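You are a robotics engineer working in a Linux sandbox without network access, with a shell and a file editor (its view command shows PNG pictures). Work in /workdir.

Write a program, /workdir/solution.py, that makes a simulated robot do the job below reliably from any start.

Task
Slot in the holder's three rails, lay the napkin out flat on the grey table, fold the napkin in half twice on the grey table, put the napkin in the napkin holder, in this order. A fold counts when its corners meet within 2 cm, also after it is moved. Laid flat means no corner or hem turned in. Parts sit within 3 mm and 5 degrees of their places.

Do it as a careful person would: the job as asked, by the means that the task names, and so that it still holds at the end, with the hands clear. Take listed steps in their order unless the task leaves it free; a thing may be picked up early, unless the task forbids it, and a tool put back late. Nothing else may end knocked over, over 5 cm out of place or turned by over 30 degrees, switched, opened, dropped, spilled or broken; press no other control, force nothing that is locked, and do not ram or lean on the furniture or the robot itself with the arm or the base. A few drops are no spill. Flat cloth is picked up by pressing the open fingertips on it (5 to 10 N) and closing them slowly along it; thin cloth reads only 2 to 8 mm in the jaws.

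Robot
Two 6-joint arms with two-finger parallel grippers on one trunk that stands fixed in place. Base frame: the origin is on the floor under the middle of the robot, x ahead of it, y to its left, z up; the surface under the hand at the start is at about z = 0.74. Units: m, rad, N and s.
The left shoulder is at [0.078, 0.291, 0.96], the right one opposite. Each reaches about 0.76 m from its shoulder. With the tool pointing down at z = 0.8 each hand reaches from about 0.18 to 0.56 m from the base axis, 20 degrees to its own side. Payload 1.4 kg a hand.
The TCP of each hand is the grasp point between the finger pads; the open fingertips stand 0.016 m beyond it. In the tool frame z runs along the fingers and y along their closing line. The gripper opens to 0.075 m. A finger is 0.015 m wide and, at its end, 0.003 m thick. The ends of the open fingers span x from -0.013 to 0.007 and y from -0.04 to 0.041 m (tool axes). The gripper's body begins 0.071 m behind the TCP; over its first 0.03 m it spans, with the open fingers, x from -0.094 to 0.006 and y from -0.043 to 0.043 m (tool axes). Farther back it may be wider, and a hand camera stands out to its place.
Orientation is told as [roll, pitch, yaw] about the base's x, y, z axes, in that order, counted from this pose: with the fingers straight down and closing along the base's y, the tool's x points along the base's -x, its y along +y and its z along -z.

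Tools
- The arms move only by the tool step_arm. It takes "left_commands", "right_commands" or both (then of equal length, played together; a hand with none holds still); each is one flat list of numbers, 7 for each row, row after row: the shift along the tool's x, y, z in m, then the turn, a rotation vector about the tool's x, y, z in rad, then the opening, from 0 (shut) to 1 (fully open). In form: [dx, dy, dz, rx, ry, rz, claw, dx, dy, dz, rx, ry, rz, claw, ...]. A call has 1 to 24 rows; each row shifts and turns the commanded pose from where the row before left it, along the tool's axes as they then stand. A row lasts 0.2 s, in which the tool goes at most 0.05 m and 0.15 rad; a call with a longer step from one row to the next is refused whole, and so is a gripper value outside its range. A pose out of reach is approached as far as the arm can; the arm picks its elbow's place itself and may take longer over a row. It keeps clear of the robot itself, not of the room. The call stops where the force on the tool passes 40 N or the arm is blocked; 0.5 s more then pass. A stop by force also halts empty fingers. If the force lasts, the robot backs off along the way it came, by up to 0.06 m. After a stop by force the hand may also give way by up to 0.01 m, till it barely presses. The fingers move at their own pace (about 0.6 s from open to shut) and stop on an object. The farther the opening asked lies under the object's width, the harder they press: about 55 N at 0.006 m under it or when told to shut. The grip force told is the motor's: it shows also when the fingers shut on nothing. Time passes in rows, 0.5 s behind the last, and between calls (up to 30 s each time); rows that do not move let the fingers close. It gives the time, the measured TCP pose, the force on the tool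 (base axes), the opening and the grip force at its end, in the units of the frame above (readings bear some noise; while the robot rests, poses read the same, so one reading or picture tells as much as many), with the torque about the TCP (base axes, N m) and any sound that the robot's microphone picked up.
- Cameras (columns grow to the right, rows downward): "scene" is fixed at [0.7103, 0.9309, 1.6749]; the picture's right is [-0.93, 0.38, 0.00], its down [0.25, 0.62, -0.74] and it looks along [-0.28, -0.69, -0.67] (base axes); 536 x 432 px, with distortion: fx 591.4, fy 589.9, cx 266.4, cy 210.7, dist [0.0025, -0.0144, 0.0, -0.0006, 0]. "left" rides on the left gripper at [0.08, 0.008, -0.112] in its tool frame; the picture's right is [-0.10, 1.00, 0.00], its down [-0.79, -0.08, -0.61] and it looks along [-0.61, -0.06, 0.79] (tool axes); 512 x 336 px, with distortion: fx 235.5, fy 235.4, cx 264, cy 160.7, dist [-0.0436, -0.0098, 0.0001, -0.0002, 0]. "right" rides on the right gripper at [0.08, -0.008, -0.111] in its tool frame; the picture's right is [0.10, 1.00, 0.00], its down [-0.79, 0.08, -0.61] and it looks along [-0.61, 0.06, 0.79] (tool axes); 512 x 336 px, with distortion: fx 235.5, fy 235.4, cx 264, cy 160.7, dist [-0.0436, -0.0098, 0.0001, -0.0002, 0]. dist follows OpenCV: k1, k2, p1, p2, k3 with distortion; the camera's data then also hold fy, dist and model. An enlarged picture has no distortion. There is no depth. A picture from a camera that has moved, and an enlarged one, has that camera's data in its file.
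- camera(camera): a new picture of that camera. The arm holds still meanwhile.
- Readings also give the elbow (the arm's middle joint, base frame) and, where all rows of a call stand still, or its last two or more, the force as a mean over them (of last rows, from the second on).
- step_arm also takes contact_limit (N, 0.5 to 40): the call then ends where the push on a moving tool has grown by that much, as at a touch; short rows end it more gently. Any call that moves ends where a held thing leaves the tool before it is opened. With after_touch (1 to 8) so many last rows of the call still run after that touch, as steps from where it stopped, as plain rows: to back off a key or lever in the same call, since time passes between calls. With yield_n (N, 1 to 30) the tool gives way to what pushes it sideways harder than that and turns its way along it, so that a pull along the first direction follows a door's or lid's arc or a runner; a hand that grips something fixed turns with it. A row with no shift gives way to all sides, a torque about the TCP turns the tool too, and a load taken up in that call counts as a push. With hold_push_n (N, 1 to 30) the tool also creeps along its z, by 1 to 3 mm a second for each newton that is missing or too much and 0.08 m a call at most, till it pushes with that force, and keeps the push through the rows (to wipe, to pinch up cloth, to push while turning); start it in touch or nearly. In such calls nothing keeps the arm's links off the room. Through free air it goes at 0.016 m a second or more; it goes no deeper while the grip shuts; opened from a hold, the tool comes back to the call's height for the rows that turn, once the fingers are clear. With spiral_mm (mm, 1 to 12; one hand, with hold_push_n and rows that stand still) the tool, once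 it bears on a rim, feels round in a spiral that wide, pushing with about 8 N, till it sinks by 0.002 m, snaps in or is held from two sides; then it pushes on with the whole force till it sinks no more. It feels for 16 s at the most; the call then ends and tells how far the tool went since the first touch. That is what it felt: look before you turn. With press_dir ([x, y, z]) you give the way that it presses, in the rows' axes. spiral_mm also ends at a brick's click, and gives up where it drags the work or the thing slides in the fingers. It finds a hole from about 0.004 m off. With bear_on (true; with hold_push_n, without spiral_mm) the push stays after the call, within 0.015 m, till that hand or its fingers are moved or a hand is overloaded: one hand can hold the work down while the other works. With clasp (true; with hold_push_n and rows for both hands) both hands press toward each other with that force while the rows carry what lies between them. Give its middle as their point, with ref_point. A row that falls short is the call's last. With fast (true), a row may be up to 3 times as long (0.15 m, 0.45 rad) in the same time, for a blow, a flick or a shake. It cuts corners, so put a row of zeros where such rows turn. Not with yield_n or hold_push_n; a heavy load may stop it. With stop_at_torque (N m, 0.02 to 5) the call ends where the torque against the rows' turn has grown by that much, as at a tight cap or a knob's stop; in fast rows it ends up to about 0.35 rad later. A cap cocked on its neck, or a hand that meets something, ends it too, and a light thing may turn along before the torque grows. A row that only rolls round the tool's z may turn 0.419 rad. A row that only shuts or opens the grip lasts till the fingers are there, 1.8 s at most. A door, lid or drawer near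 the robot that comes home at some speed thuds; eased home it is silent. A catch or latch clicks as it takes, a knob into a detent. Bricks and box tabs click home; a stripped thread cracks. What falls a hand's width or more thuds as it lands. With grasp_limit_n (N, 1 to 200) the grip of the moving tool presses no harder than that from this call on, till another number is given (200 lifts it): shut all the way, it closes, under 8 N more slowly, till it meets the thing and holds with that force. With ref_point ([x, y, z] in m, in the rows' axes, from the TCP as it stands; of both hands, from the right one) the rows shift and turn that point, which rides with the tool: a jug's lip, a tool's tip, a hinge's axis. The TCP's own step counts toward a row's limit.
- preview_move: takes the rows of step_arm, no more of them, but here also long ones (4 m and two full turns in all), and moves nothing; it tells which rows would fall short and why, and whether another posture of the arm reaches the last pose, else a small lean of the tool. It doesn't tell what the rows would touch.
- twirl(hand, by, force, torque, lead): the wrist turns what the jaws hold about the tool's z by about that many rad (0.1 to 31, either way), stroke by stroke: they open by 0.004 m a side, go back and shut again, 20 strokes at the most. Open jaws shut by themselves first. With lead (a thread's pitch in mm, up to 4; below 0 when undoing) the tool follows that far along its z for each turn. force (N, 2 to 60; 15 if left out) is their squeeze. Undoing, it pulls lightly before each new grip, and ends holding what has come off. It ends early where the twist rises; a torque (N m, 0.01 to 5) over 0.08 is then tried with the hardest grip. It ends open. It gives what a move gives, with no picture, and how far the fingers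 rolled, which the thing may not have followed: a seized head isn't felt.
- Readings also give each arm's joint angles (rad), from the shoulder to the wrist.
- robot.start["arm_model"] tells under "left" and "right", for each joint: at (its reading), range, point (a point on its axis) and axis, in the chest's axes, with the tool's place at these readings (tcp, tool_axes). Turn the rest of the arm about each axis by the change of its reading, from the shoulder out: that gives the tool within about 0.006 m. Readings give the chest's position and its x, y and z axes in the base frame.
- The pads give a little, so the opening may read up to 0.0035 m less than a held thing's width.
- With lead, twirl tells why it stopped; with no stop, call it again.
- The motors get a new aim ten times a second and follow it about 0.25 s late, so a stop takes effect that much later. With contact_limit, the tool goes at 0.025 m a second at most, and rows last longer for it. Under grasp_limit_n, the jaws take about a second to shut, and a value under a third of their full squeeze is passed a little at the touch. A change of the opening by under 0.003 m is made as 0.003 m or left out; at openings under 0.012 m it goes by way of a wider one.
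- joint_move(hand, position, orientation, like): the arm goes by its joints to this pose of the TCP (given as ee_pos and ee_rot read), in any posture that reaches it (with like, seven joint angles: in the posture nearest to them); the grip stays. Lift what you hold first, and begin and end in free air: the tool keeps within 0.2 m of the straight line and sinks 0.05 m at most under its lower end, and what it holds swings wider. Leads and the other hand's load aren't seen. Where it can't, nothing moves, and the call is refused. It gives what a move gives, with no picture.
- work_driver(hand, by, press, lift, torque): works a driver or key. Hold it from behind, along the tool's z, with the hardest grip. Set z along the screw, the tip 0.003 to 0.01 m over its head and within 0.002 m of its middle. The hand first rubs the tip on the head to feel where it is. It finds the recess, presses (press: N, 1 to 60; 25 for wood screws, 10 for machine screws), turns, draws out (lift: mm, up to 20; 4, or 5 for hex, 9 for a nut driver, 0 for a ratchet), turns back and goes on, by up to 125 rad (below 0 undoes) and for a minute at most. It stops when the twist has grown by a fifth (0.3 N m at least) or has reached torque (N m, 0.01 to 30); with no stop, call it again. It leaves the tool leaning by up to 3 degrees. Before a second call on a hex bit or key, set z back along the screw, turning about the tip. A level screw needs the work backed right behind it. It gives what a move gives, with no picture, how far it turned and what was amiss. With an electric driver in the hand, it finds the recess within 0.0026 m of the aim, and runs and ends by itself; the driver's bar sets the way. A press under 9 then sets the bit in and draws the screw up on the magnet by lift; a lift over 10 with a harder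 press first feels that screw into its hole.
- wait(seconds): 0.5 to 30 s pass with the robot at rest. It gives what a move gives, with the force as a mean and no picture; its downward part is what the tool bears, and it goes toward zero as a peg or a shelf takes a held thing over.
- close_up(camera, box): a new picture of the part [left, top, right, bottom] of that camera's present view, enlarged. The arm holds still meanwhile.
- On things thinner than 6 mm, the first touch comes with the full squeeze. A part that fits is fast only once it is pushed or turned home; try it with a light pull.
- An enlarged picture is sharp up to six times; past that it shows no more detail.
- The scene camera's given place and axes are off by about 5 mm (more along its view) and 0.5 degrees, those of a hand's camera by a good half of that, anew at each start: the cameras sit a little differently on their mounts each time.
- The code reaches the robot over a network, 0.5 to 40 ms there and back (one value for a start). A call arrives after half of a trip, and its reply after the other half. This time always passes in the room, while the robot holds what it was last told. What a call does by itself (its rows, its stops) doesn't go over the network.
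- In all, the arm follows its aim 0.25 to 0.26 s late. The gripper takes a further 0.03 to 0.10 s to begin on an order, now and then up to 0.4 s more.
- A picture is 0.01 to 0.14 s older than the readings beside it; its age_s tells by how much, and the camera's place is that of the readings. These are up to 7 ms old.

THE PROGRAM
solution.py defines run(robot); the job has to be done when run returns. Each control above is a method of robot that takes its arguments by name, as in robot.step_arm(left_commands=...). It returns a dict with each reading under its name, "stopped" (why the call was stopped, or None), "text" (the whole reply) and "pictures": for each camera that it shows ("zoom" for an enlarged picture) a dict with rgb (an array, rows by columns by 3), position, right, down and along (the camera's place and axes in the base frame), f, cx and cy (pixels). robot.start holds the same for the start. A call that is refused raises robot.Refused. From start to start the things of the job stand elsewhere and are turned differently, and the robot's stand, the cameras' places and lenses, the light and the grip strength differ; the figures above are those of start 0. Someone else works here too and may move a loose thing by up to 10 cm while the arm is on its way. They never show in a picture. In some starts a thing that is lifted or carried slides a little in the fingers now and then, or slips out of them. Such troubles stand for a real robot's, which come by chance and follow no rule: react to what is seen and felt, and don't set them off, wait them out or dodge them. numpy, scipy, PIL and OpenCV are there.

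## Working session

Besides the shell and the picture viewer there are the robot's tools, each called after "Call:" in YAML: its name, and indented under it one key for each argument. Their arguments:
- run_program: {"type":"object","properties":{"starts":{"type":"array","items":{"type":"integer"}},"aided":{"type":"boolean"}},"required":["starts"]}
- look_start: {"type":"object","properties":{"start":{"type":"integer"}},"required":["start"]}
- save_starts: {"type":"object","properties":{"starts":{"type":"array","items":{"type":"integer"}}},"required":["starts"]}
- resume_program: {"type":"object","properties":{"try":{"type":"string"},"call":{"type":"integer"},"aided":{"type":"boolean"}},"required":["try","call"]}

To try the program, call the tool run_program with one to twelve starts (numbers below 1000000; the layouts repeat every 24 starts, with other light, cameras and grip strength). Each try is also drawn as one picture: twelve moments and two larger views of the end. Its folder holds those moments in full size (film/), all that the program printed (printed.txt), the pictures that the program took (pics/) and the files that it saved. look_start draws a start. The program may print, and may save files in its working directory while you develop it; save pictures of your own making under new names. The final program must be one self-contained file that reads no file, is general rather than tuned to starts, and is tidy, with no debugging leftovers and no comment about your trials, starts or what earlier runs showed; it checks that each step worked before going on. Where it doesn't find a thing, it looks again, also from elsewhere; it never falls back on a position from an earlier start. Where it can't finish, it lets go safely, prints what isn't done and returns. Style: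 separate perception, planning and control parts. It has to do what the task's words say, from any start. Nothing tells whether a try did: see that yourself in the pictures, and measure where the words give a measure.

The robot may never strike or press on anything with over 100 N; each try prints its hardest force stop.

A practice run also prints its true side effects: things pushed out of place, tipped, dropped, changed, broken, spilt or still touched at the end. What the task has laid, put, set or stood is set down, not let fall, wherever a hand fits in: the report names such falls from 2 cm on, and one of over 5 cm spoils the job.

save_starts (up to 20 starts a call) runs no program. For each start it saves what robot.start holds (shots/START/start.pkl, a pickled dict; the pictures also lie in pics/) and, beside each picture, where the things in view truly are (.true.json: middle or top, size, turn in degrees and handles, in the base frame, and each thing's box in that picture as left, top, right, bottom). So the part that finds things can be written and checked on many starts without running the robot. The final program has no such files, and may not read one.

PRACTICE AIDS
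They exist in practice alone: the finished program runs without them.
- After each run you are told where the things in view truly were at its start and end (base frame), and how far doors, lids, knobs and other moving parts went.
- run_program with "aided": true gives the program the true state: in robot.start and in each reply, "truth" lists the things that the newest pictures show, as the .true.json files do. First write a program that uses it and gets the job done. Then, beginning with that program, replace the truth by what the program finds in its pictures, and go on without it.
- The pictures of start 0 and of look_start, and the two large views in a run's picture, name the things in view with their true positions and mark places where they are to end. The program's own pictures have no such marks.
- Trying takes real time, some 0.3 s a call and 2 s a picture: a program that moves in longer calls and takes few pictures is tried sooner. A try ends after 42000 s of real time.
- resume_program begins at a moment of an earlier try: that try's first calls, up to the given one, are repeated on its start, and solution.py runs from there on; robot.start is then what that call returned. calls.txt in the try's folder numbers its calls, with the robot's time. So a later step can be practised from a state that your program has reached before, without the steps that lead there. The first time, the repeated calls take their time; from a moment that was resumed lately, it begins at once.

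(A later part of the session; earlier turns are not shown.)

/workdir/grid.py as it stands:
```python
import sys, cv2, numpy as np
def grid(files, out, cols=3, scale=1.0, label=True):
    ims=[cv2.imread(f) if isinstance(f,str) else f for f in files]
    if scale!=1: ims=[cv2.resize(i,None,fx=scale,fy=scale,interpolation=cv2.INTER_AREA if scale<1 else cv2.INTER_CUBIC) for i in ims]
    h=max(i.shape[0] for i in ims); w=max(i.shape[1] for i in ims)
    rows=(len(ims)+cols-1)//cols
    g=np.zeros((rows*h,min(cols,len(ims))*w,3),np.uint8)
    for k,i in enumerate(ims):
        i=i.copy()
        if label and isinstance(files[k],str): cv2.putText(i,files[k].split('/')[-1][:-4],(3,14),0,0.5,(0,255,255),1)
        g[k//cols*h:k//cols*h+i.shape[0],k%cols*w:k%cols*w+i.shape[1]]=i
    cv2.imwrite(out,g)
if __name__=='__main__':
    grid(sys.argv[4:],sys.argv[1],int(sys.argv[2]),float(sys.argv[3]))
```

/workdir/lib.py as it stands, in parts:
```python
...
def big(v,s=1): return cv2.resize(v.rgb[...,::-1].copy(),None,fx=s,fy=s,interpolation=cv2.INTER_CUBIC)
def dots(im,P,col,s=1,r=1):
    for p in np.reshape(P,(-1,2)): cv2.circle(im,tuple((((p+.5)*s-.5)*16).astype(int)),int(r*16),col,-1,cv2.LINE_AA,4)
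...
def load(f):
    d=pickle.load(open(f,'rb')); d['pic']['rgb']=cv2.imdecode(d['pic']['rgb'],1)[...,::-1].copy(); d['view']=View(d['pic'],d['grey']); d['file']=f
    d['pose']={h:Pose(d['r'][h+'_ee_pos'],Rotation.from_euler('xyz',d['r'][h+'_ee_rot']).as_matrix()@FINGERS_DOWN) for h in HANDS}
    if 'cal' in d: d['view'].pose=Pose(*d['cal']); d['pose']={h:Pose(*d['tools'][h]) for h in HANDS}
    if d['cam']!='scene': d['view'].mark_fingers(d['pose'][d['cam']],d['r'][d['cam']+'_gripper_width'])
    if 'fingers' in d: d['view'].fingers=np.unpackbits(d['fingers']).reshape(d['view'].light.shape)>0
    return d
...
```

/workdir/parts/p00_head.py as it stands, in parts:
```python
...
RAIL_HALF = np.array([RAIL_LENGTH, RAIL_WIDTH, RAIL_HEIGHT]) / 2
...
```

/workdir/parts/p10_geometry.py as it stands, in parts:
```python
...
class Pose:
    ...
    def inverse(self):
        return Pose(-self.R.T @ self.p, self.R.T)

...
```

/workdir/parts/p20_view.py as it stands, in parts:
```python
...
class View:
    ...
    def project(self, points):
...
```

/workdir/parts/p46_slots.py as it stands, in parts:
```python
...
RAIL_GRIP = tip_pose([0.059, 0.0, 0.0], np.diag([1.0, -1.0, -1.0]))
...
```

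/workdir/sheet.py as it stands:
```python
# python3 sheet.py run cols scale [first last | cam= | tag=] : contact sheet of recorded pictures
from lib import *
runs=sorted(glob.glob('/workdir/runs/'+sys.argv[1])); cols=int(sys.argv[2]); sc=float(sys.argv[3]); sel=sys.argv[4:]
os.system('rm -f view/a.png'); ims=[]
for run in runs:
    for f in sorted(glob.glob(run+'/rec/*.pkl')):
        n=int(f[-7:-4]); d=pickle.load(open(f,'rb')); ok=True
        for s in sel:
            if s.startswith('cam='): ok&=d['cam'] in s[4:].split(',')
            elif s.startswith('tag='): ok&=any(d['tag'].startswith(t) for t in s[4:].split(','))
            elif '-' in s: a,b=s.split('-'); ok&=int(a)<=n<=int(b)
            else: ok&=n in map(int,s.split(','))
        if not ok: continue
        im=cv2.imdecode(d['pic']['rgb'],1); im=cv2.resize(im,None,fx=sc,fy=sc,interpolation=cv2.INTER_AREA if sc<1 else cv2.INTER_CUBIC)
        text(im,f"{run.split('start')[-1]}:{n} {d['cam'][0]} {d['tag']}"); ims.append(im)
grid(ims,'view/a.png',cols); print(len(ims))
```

```bash
cd /workdir; for r in 24 34 30 45; do echo == $r; grep -vE '^    t=|  pic|cal chi|holder (left|right)' runs/022_start$r/log.txt | cut -c1-200 | head -60; done | head -170
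```

```text
== 24
CAL [539. 257.  19.   1.   4.  -3.  10.  15.  31.   3.  -1.  -2.   0.   2.   0.  13.   5.   1. -13.  30. -40.   2.  -2.   0.   1.  -0.  -0.]
  RESYNC left [ 1.  4. -4.  2. -4.  8.] 38.6 
CHECKPOINT cal call 26
RAILS [([0.333, 0.254], -93), ([0.368, 0.259], -88), ([0.281, 0.282], -98)]
  aim [ 2.7 -2.8  2.9] 0.4 agree 0.87 ends 1
  aim [0.6 3.3 4.8] 0.3 agree 0.86 ends 1
  hold [ 1.2 -1.   0.3] [0.  0.  0.5] agree 0.88 ends 1 w 0.0112
  hold [ 1.3 -1.   0.6] [0.  0.  0.7] agree 0.88 ends 1 w 0.0112
  over far roll 0.32 agree 77 [-0.5 -3.8 -1.6 -6.6  3.9 -5.5]
    truth: rail [119.   2.  86.] yaw -90.0 tilt 19 [0.804, 0.847] believed [118.1   3.6  89.3] 89.7 holder [0.54  0.255] 0
  hold [ 8.4 -1.3  0.7] [ 0.  -0.   0.8] agree 0.80 ends 1 w 0.0112
  over far roll 0.32 agree 74 [ 0.8  1.4  1.  -3.3  4.1  8.5]
    truth: rail [115.  -6.  59.] yaw -90.0 tilt 18 [0.777, 0.822] believed [112.1 -13.6  63. ] 89.0 holder [0.54  0.255] 0
  STATE post [-0.7 -1.3 42. ] [-18.7   4.7   0.6] [-9.2, -3.8, 4.5]
    truth: rail [119.   5.  60.] yaw -89.0 tilt 19 [0.778, 0.823] believed [116.3  -0.7  62. ] 89.9 holder [0.54  0.255] 0
  STATE level [ 0.4 -1.6 29.6] [-18.7  -1.3  -0.4] [-12.8, -1.8, 6.9]
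    truth: rail [120.   4.  49.] yaw -90.0 tilt 18 [0.774, 0.804] believed [116.6   0.4  49.6] 89.8 holder [0.54  0.255] 0
  STATE wedged [-1.6 -1.  27.3] [-20.4  -2.2  -0.6] [9.3, -1.3, 5.4]
    truth: rail [120.   4.  47.] yaw -89.0 tilt 20 [0.769, 0.804] believed [116.   -1.6  47.3] 89.8 holder [0.54  0.255] 0
  STATE open [-2.9  3.6 24. ] [-19.5  -2.5  -0.2] [1.7, -0.5, -0.7]
    truth: rail [112.   3.  40.] yaw -91.0 tilt 68 [0.763, 0.798] believed [111.4  -2.9  44. ] 90.2 holder [0.54  0.255] 0
  STATE clear [-2.4 23.7 88.4] [-19.9  -2.4  -0. ] [10.6, -0.3, -0.2]
    truth: rail [110.   3.  39.] yaw -90.0 tilt 90 [0.768, 0.79] believed [ 91.3  -2.4 108.4] 90.4 holder [0.54  0.255] 0
RAILS [([0.333, 0.254], -92), ([0.282, 0.281], -98)]
  aim [ 2.3 -1.8  3.4] 0.4 agree 0.96 ends 1
  aim [ 0.4 -1.9  5.2] 0.5 agree 0.87 ends 1
  hold [-3.1 -0.9  0.3] [0.  0.  0.3] agree 0.72 ends 1 w 0.0112
  hold [ 3.5 -1.1  0.3] [ 0.  -0.   0.5] agree 0.79 ends 1 w 0.0112
  over left roll 0.20 agree 144 [ 1.4  1.3 -1.4  4.9  0.3 -3.1]
    truth: rail [ -2. 114.  83.] yaw -180.0 tilt 12 [0.803, 0.844] believed [  3.7 112.4  85.7] -179.9 holder [0.54  0.255] 0
  hold [ 3.7 -1.1  0.4] [ 0.  -0.   0.6] agree 0.86 ends 1 w 0.0112
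  over left roll 0.20 agree 139 [ 0.4  0.4  0.3 -0.9 -0.2  4.9]
    truth: rail [ -3. 114.  66.] yaw 180.0 tilt 12 [0.784, 0.828] believed [  3.3 112.1  67.7] 179.4 holder [0.54  0.255] 0
  STATE post [ 0.4  3.7 43.1] [11.5  6.2 -0.8] [8.4, 0.9, 3.1]
    truth: rail [ -5. 112.  62.] yaw -180.0 tilt 13 [0.778, 0.825] believed [ -0.4 111.3  63.1] 179.8 holder [0.54  0.255] 0
  STATE level [-0.9  1.5 32.1] [11.1  1.   0.9] [-4.3, -1.1, 7.2]
    truth: rail [ -4. 115.  52.] yaw -178.0 tilt 11 [0.778, 0.806] believed [  0.9 113.5  52.1] -179.0 holder [0.54  0.255] 0
  STATE wedged [-2.5 -0.5 29.7] [11.6 -0.   1.3] [-2.1, -4.3, 8.1]
    truth: rail [ -4. 115.  49.] yaw -178.0 tilt 12 [0.775, 0.804] believed [  2.5 115.5  49.7] -178.7 holder [0.54  0.255] 0
  STATE down [-3.8  2.  22.5] [0.2 1.1 0.8] [5.0, -0.8, 16.0]
    truth: rail [ -3. 113.  35.] yaw -179.0 tilt 8 [0.748, 0.802] believed [  3.8 113.   42.5] -179.2 holder [0.54  0.255] 0
  STATE open [-0.8  3.8  8.7] [0.2 0.1 1. ] [5.1, 0.7, -1.4]
    truth: rail [ -3. 112.  35.] yaw -179.0 tilt 8 [0.748, 0.802] believed [  0.8 111.2  28.7] -179.0 holder [0.54  0.255] 0
  STATE clear [-1.8  3.2 91. ] [0.  0.7 1.2] [0.3, 0.6, -2.9]
    truth: rail [ -3. 112.  35.] yaw -179.0 tilt 8 [0.748, 0.802] believed [  1.8 111.8 111. ] -178.8 holder [0.54  0.255] 0
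RAILS [([0.282, 0.281], -98)]
  aim [ 2.   4.2 -4.8] 0.6 agree 0.76 ends 2
  aim [ 0.1 -0.1  1.8] -0.2 agree 0.60 ends 1
  hold [-3.3 -0.8 -0.5] [ 0.  -0.1  0.9] agree 0.50 ends 1 w 0.0112
    TEXT heard: thud
RAILS []
== 34
CAL [434. 159.  36.  -8.  18. -17.  54.   3. -35.  -3.  -0.   3.   1.  -2.   4.  15.   5.   5.   4.  18. -38.   4.  -4.  -2.  -0.   1.  -0.]
  RESYNC left [-1. -4.  0. -2.  2.  5.] 37.6 
CHECKPOINT cal call 26
RAILS [([0.264, 0.05], -89), ([0.221, 0.158], -87), ([0.183, 0.121], -84)]
  aim [-1.  -8.5  2.8] 0.6 agree 0.89 ends 2
  aim [-0.3 -0.6  3.5] 0.3 agree 0.86 ends 1
  hold [ 2.7  0.  -0. ] [0. 0. 0.] agree 0.50 ends 1 w 0.0109
    TEXT heard: thud
RAILS [([0.273, 0.048], -85), ([0.222, 0.158], -87), ([0.183, 0.121], -85)]
  aim [-2.1 -5.1  4.5] 0.5 agree 0.94 ends 2
  aim [-0.7 -4.6  3.4] -0.3 agree 0.68 ends 1
  hold [ 0.6 -0.3 -0. ] [ 0.   0.  -0.2] agree 0.50 ends 1 w 0.0112
    TEXT heard: thud
== 30
CAL [490. 104.  14.  -6.  -5.   4.  -2. -25.  21.   2.   1.   2.  -1.   1.   2.   2.  11.  -4.  14.  37.  -2.  -3.  -1.   4.   2.  -4.   1.]
  RESYNC left [ -0.   3. -10.   6.   3.   3.] 37.1 
CHECKPOINT cal call 26
RAILS [([0.337, 0.021], -89), ([0.282, 0.133], -92)]
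  aim [ 1.2 -6.6 -0.8] -0.3 agree 0.85 ends 2
  aim [ 0.8 -2.   4.3] 0.5 agree 0.85 ends 1
  hold [-3.3 -0.7 -0.2] [-0.  -0.1  0.7] agree 0.56 ends 1 w 0.0111
  hold [-3.5 -1.4 -0.4] [ 0.  -0.2  2. ] agree 1.00 ends 1 w 0.0111
  over far roll 0.26 agree 91 [ -0.1  -4.9  -2.   11.3   5.2 -12.3]
    truth: rail [115.   6.  88.] yaw -90.0 tilt 15 [0.805, 0.851] believed [114.2   7.4  88.4] 89.4 holder [0.49  0.105] 0
  hold [-4.  -1.6 -0.4] [ 0.  -0.2  2.1] agree 1.00 ends 1 w 0.0111
  over far roll 0.26 agree 73 [  0.3   1.5   4.   19.  -11.4  20.9]
    truth: rail [116.  -1.  60.] yaw -89.0 tilt 14 [0.778, 0.821] believed [113.9  -2.   54.8] 88.9 holder [0.49  0.105] 0
  STATE post [ 2.2  0.3 27.9] [-14.3   5.    0.3] [6.8, -4.3, -0.3]
    truth: rail [116.   2.  53.] yaw -88.0 tilt 15 [0.773, 0.813] believed [114.7   2.2  47.9] 89.7 holder [0.49  0.105] 0
  STATE level [ 1.3  2.  15.3] [-13.6   0.8   0.3] [-9.9, 4.1, 2.2]
    truth: rail [114.   1.  40.] yaw -87.0 tilt 14 [0.766, 0.794] believed [113.    1.3  35.3] 90.2 holder [0.49  0.105] 0
  STATE wedged [-1.8  7.5 14.1] [-13.7   0.6   1.1] [9.9, -2.6, 3.1]
    truth: rail [110.  -1.  39.] yaw -86.0 tilt 14 [0.766, 0.793] believed [107.5  -1.8  34.1] 91.0 holder [0.49  0.105] 0
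  STATE open [-2.3 11.4 11.2] [-13.1   0.4   1.4] [9.8, -3.2, -1.6]
    truth: rail [104.   0.  35.] yaw -86.0 tilt 38 [0.761, 0.79] believed [103.6  -2.3  31.2] 91.4 holder [0.49  0.105] 0
  STATE clear [-3.4 25.1 77.6] [-13.4   0.5   1.3] [0.0, 0.9, -2.9]
    truth: rail [91. -1. 24.] yaw -86.0 tilt 90 [0.748, 0.781] believed [89.9 -3.4 97.6] 91.3 holder [0.49  0.105] 0
RAILS [([0.282, 0.133], -92)]
  aim [ 5.  -1.2  2.3] -0.2 agree 0.98 ends 1
  aim [-1.6 -4.9  0.9] 0.5 agree 0.95 ends 1
  hold [-3.9  0.   0.3] [ 0.   0.1 -0.4] agree 0.84 ends 1 w 0.0111
  hold [ 2.9 -0.5  0.4] [0.  0.  0.4] agree 0.71 ends 1 w 0.0111
  over left roll 0.20 agree 139 [ 3.2 -1.3 -3.4  3.7  1.7  4.1]
    truth: rail [ -2. 113.  82.] yaw 0.0 tilt 13 [0.801, 0.844] believed [  3.7 112.2  87.1] 179.1 holder [0.49  0.105] 0
  hold [ 2.9 -0.7  0.5] [0.  0.  0.6] agree 0.57 ends 1 w 0.0111
  over left roll 0.20 agree 131 [-1.3  0.7  1.9  8.7 -1.4  0.1]
    truth: rail [ -4. 113.  61.] yaw 0.0 tilt 13 [0.78, 0.822] believed [  2.7 111.5  62.4] 179.6 holder [0.49  0.105] 0
  STATE post [-0.8  3.3 42.1] [11.9  6.6 -0.3] [7.9, 1.9, 4.1]
    truth: rail [ -5. 113.  60.] yaw 1.0 tilt 13 [0.778, 0.823] believed [  0.8 111.7  62.1] -179.6 holder [0.49  0.105] 0
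  STATE level [-1.9  4.3 30.5] [12.2  0.6  0.6] [-2.4, 0.6, 8.1]
    truth: rail [ -4. 114.  49.] yaw 2.0 tilt 12 [0.775, 0.804] believed [  1.9 110.7  50.5] -179.3 holder [0.49  0.105] 0
  STATE wedged [-3.5  0.7 28.2] [13.5 -0.4  1. ] [-2.7, -2.5, 9.2]
    truth: rail [ -4. 114.  47.] yaw 1.0 tilt 14 [0.771, 0.804] believed [  3.5 114.3  48.2] -179.1 holder [0.49  0.105] 0
  STATE down [-4.2  5.  22.4] [1.4 0.5 0.7] [3.9, 0.4, 19.5]
    truth: rail [ -4. 112.  35.] yaw 2.0 tilt 8 [0.748, 0.802] believed [  4.2 110.   42.4] -179.3 holder [0.49  0.105] 0
  STATE open [2.4 4.3 9.8] [ 1.  -0.6  0.9] [0.0, 1.0, -0.2]
    truth: rail [ -4. 112.  35.] yaw 2.0 tilt 8 [0.748, 0.802] believed [ -2.4 110.7  29.8] -179.1 holder [0.49  0.105] 0
  STATE clear [-3.8  4.7 91.4] [1.2 0.6 0.9] [0.0, 0.7, -2.7]
    truth: rail [ -4. 112.  35.] yaw 2.0 tilt 8 [0.748, 0.802] believed [  3.8 110.3 111.4] -179.0 holder [0.49  0.105] 0
RAILS [([0.224, 0.19], -83)]
  aim [ 5.  -2.3  1.7] -0.2 agree 0.91 ends 1
  aim [-2.2  2.2 -2.2] 0.6 agree 0.94 ends 1
  hold [ 1.  -0.6  0.7] [0.  0.  0.5] agree 1.00 ends 1 w 0.0114
  hold [ 0.5 -0.6  0.4] [ 0.  -0.1  1.5] agree 0.75 ends 1 w 0.0111
  over right roll 0.20 agree 73 [-1.9 -0.7  4.5 -7.  -4.6  6.3]
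    truth: rail [   7. -118.   88.] yaw -179.0 tilt 10 [0.803, 0.854] believed [   5.4 -121.7   85.8] 178.4 holder [0.49  0.105] 0
  hold [ 0.4 -1.2  0.1] [ 0.  -0.2  2.3] agree 0.69 ends 1 w 0.0111
  over right roll 0.20 agree 72 [  2.5  -3.3   4.3  -4.5 -11.9  -5. ]
    truth: rail [   4. -110.   79.] yaw -177.0 tilt 10 [0.795, 0.843] believed [   2.4 -112.3   71.7] 179.7 holder [0.49  0.105] 0
  STATE post [ 5.7 -3.1 29.1] [-11.9   4.9   0.1] [4.6, -2.2, 1.1]
    truth: rail [  -2. -109.   56.] yaw -178.0 tilt 12 [0.774, 0.818] believed [  -5.7 -111.9   49.1] 179.6 holder [0.49  0.105] 0
  STATE level [ 4.9  0.4 19.6] [-8.4  2.4 -0.3] [-7.5, 6.4, 0.5]
    truth: rail [  -1. -113.   47.] yaw -178.0 tilt 7 [0.77, 0.804] believed [  -4.9 -115.4   39.6] 179.6 holder [0.49  0.105] 0
  STATE wedged [ 4.3  2.3 11.5] [-8.3  2.2 -0.8] [5.6, -1.0, 0.3]
== 45
CAL [547. 150. -25. -10.   4.  -2. -16. -31.  51.   2.  -3.   0.   1.  -1.   1.  -4.  17.  -7.  15.  32. -18.   1.  -3.   1.   2.  -2.   1.]
  RESYNC left [ 2. -3. -8.  2. -0.  7.] 36.2 
CHECKPOINT cal call 26
RAILS [([0.303, 0.082], -91), ([0.378, 0.099], -89), ([0.335, 0.153], -92)]
  aim [ 3.  -2.2  1.6] 0.1 agree 0.93 ends 1
  aim [0.3 0.3 3.7] 0.6 agree 0.82 ends 1
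  hold [-0.3 -0.7  0.8] [ 0.   0.1 -0.4] agree 0.75 ends 1 w 0.0112
  hold [-0.2 -1.2  1. ] [0.  0.1 0.6] agree 0.88 ends 1 w 0.0112
  over far roll 0.40 agree 80 [-1.9  1.6 -1.3 15.3 -0.1 -2.3]
    truth: rail [116.  -4.  84.] yaw 89.0 tilt 23 [0.801, 0.848] believed [114.5  -1.4  88.3] 89.2 holder [0.54  0.155] 0
  hold [ 0.1 -1.3  1.6] [0.  0.1 1. ] agree 1.00 ends 1 w 0.011
  over far roll 0.40 agree 70 [-0.1  1.6  2.9 13.2 -4.6 15.1]
    truth: rail [117.  -4.  63.] yaw 90.0 tilt 23 [0.78, 0.826] believed [115.4  -3.9  63. ] 88.7 holder [0.54  0.155] 0
  STATE post [ 3.4 -0.7 36.1] [-22.8   5.4   1. ] [7.1, -3.2, -0.1]
    truth: rail [118.   2.  57.] yaw 91.0 tilt 23 [0.774, 0.82] believed [115.7   3.4  56.1] 89.9 holder [0.54  0.155] 0
  STATE level [ 3.1  4.1 13.9] [-21.7   0.4  -0.8] [-11.4, 2.8, 2.3]
    truth: rail [112.   1.  34.] yaw 90.0 tilt 21 [0.761, 0.788] believed [110.9   3.1  33.9] 89.2 holder [0.54  0.155] 0
  STATE wedged [-0.9  6.8 12.5] [-22.8   0.3  -1.3] [11.1, -1.2, 2.2]
    truth: rail [112.   1.  34.] yaw 90.0 tilt 23 [0.761, 0.788] believed [108.2  -0.9  32.5] 88.7 holder [0.54  0.155] 0
  STATE open [0.2 7.6 9.7] [-22.7   0.   -0.9] [11.0, -3.2, -1.5]
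    truth: rail [115.   1.  20.] yaw 90.0 tilt 0 [0.748, 0.772] believed [107.4   0.2  29.7] 89.1 holder [0.54  0.155] 0
  STATE clear [ 0.2 33.9 74. ] [-22.9   0.1  -0.9] [9.1, -1.9, -0.8]
    truth: rail [115.   1.  20.] yaw 90.0 tilt 0 [0.748, 0.772] believed [81.1  0.2 94. ] 89.1 holder [0.54  0.155] 0
RAILS [([0.303, 0.081], -91), ([0.336, 0.152], -92)]
  aim [ 1.  -7.8  3. ] 0.3 agree 0.95 ends 1
  aim [ 0.8 -2.1  2.4] 0.4 agree 0.86 ends 1
  hold [ 1.  -1.1  1.1] [0.  0.  0.5] agree 1.00 ends 1 w 0.0112
  hold [-1.7 -1.4  0.6] [ 0.  -0.   1.2] agree 0.83 ends 1 w 0.0112
  over left roll 0.20 agree 151 [-3.9 -0.3 -2.6 -0.9 -3.3 -2.3]
    truth: rail [ -3. 113.  84.] yaw 1.0 tilt 13 [0.803, 0.845] believed [  2.1 110.7  87. ] 179.4 holder [0.54  0.155] 0
  hold [-1.6 -1.6  0.3] [-0.  -0.1  1.5] agree 0.89 ends 1 w 0.011
  over left roll 0.20 agree 145 [-1.1 -0.   0.9  3.7 -0.7 -2.2]
    truth: rail [ -5. 114.  62.] yaw 1.0 tilt 13 [0.781, 0.822] believed [  0.3 111.1  63.6] 179.9 holder [0.54  0.155] 0
  STATE post [ 1.5  3.  42. ] [11.7  5.9 -0. ] [8.2, -0.7, 3.3]
    truth: rail [ -5. 116.  61.] yaw 2.0 tilt 14 [0.778, 0.824] believed [ -1.5 112.   62. ] -179.4 holder [0.54  0.155] 0
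  STATE level [ 0.4  3.5 31.7] [11.9  0.5  0.7] [-3.9, 0.9, 6.6]
    truth: rail [ -4. 116.  51.] yaw 3.0 tilt 12 [0.778, 0.804] believed [ -0.4 111.5  51.7] -179.3 holder [0.54  0.155] 0
  STATE wedged [-0.9  0.1 29.3] [12.4 -0.3  1.1] [-4.7, -1.7, 9.0]
    truth: rail [ -4. 116.  49.] yaw 2.0 tilt 13 [0.774, 0.804] believed [  0.9 114.9  49.3] -178.9 holder [0.54  0.155] 0
  STATE down [-2.6  5.4 22.6] [0.7 0.6 0.2] [5.9, -0.3, 18.9]
    truth: rail [ -3. 113.  35.] yaw 2.0 tilt 8 [0.748, 0.802] believed [  2.6 109.6  42.6] -179.8 holder [0.54  0.155] 0
  STATE open [10.8  4.4 -2.5] [ 0.1 -2.6  0.5] [-1.6, 1.2, -2.5]
```

```bash
cd /workdir && python3 sheet.py '022_start24' 4 0.9 13-44
```

```text
32
```

View /workdir/view/a.png

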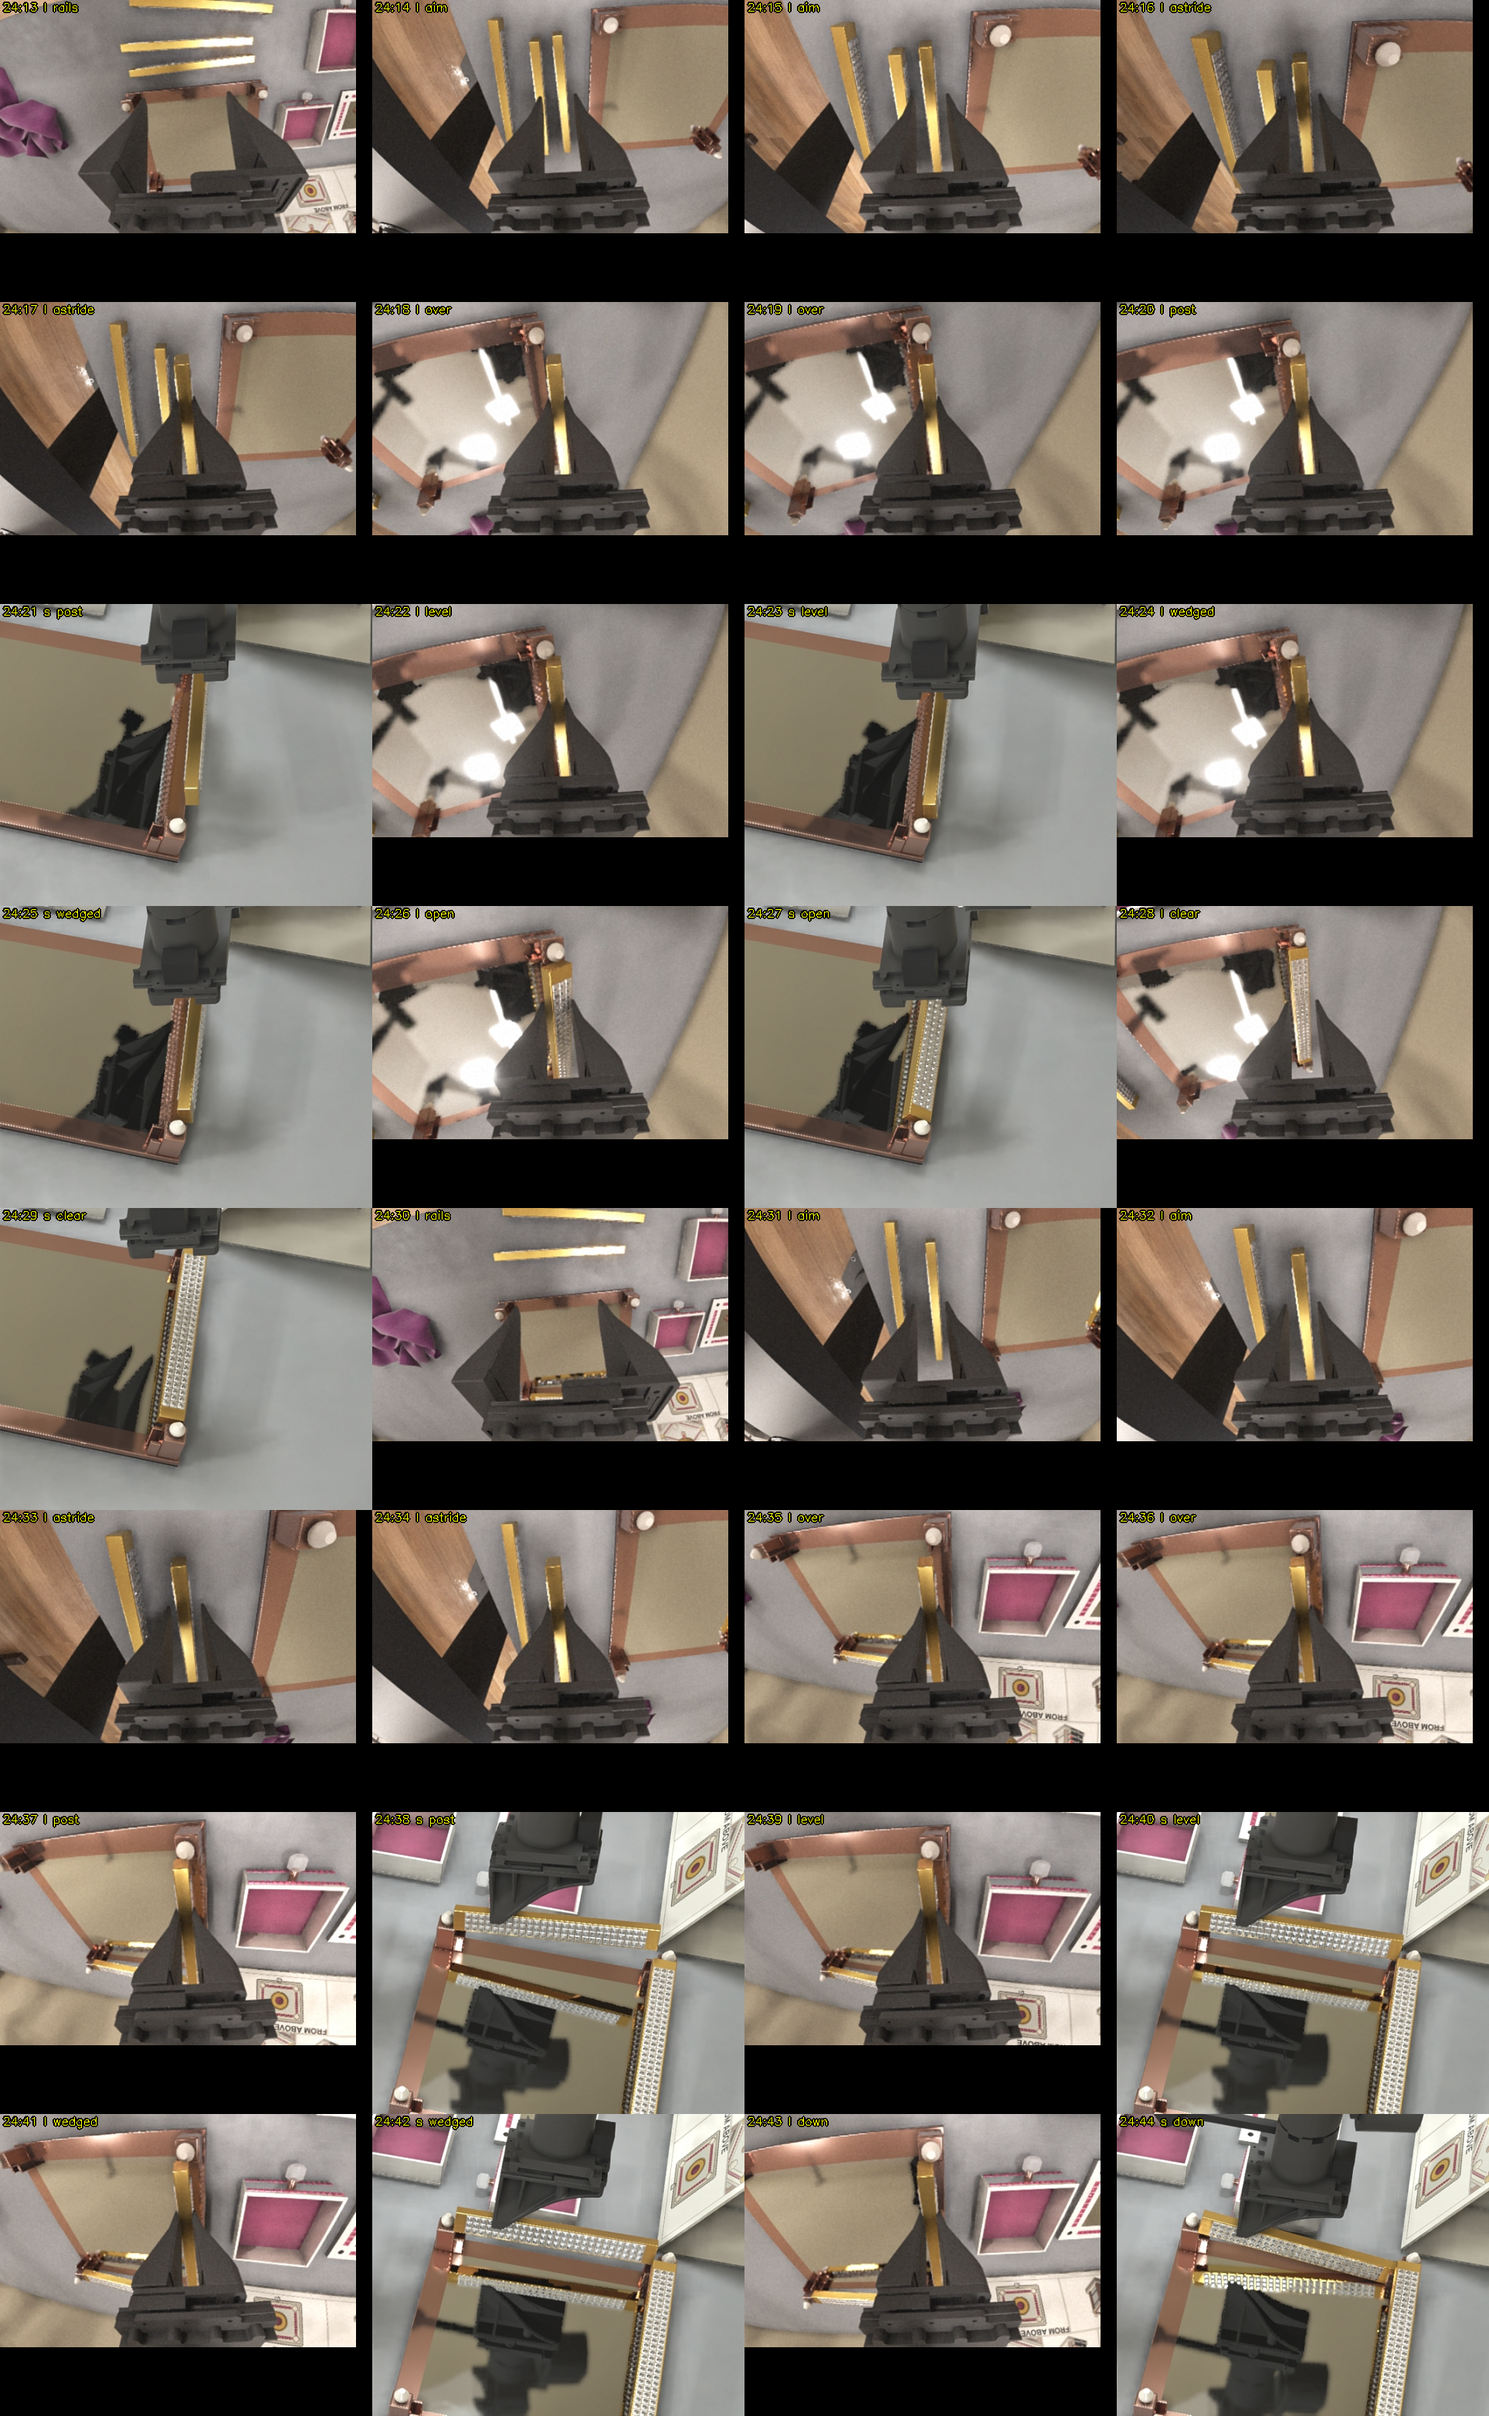

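```bash
cd /workdir && cat > t7.py <<'E'
from lib import *
os.system('rm -f view/a.png'); ims=[]
for spec in sys.argv[1:]:
    r,ns=spec.split(':')
    for n in ns.split(','):
        d=load(f'runs/{r}/rec/{int(n):03d}.pkl'); v=d['view']; s=4
        im=big(v,s); rail=d['pose']['left']@RAIL_GRIP.inverse()
        for z in (1,-1):
            for y in (1,-1): dots(im,v.project(rail@np.linspace(RAIL_HALF*[1,y,z],RAIL_HALF*[0,y,z],8 if z>0 else 1)),(0,255,0) if z>0 else (0,0,255),s,1.5)
        f=lambda a,lo,hi: cv2.resize(np.dstack([np.clip((a-lo)/(hi-lo)*255,0,255).astype(np.uint8)]*3),None,fx=s,fy=s,interpolation=cv2.INTER_CUBIC)
        c=(slice(0,190*s),slice(210*s,290*s)); ims.append(np.hstack([im[c],f(v.gold,0,.8)[c]]))
grid(ims,'view/a.png',3)
E
python3 t7.py 022_start24:18,35 022_start30:18,35 022_start34:17 022_start45:19
```

```text
(no output)
```

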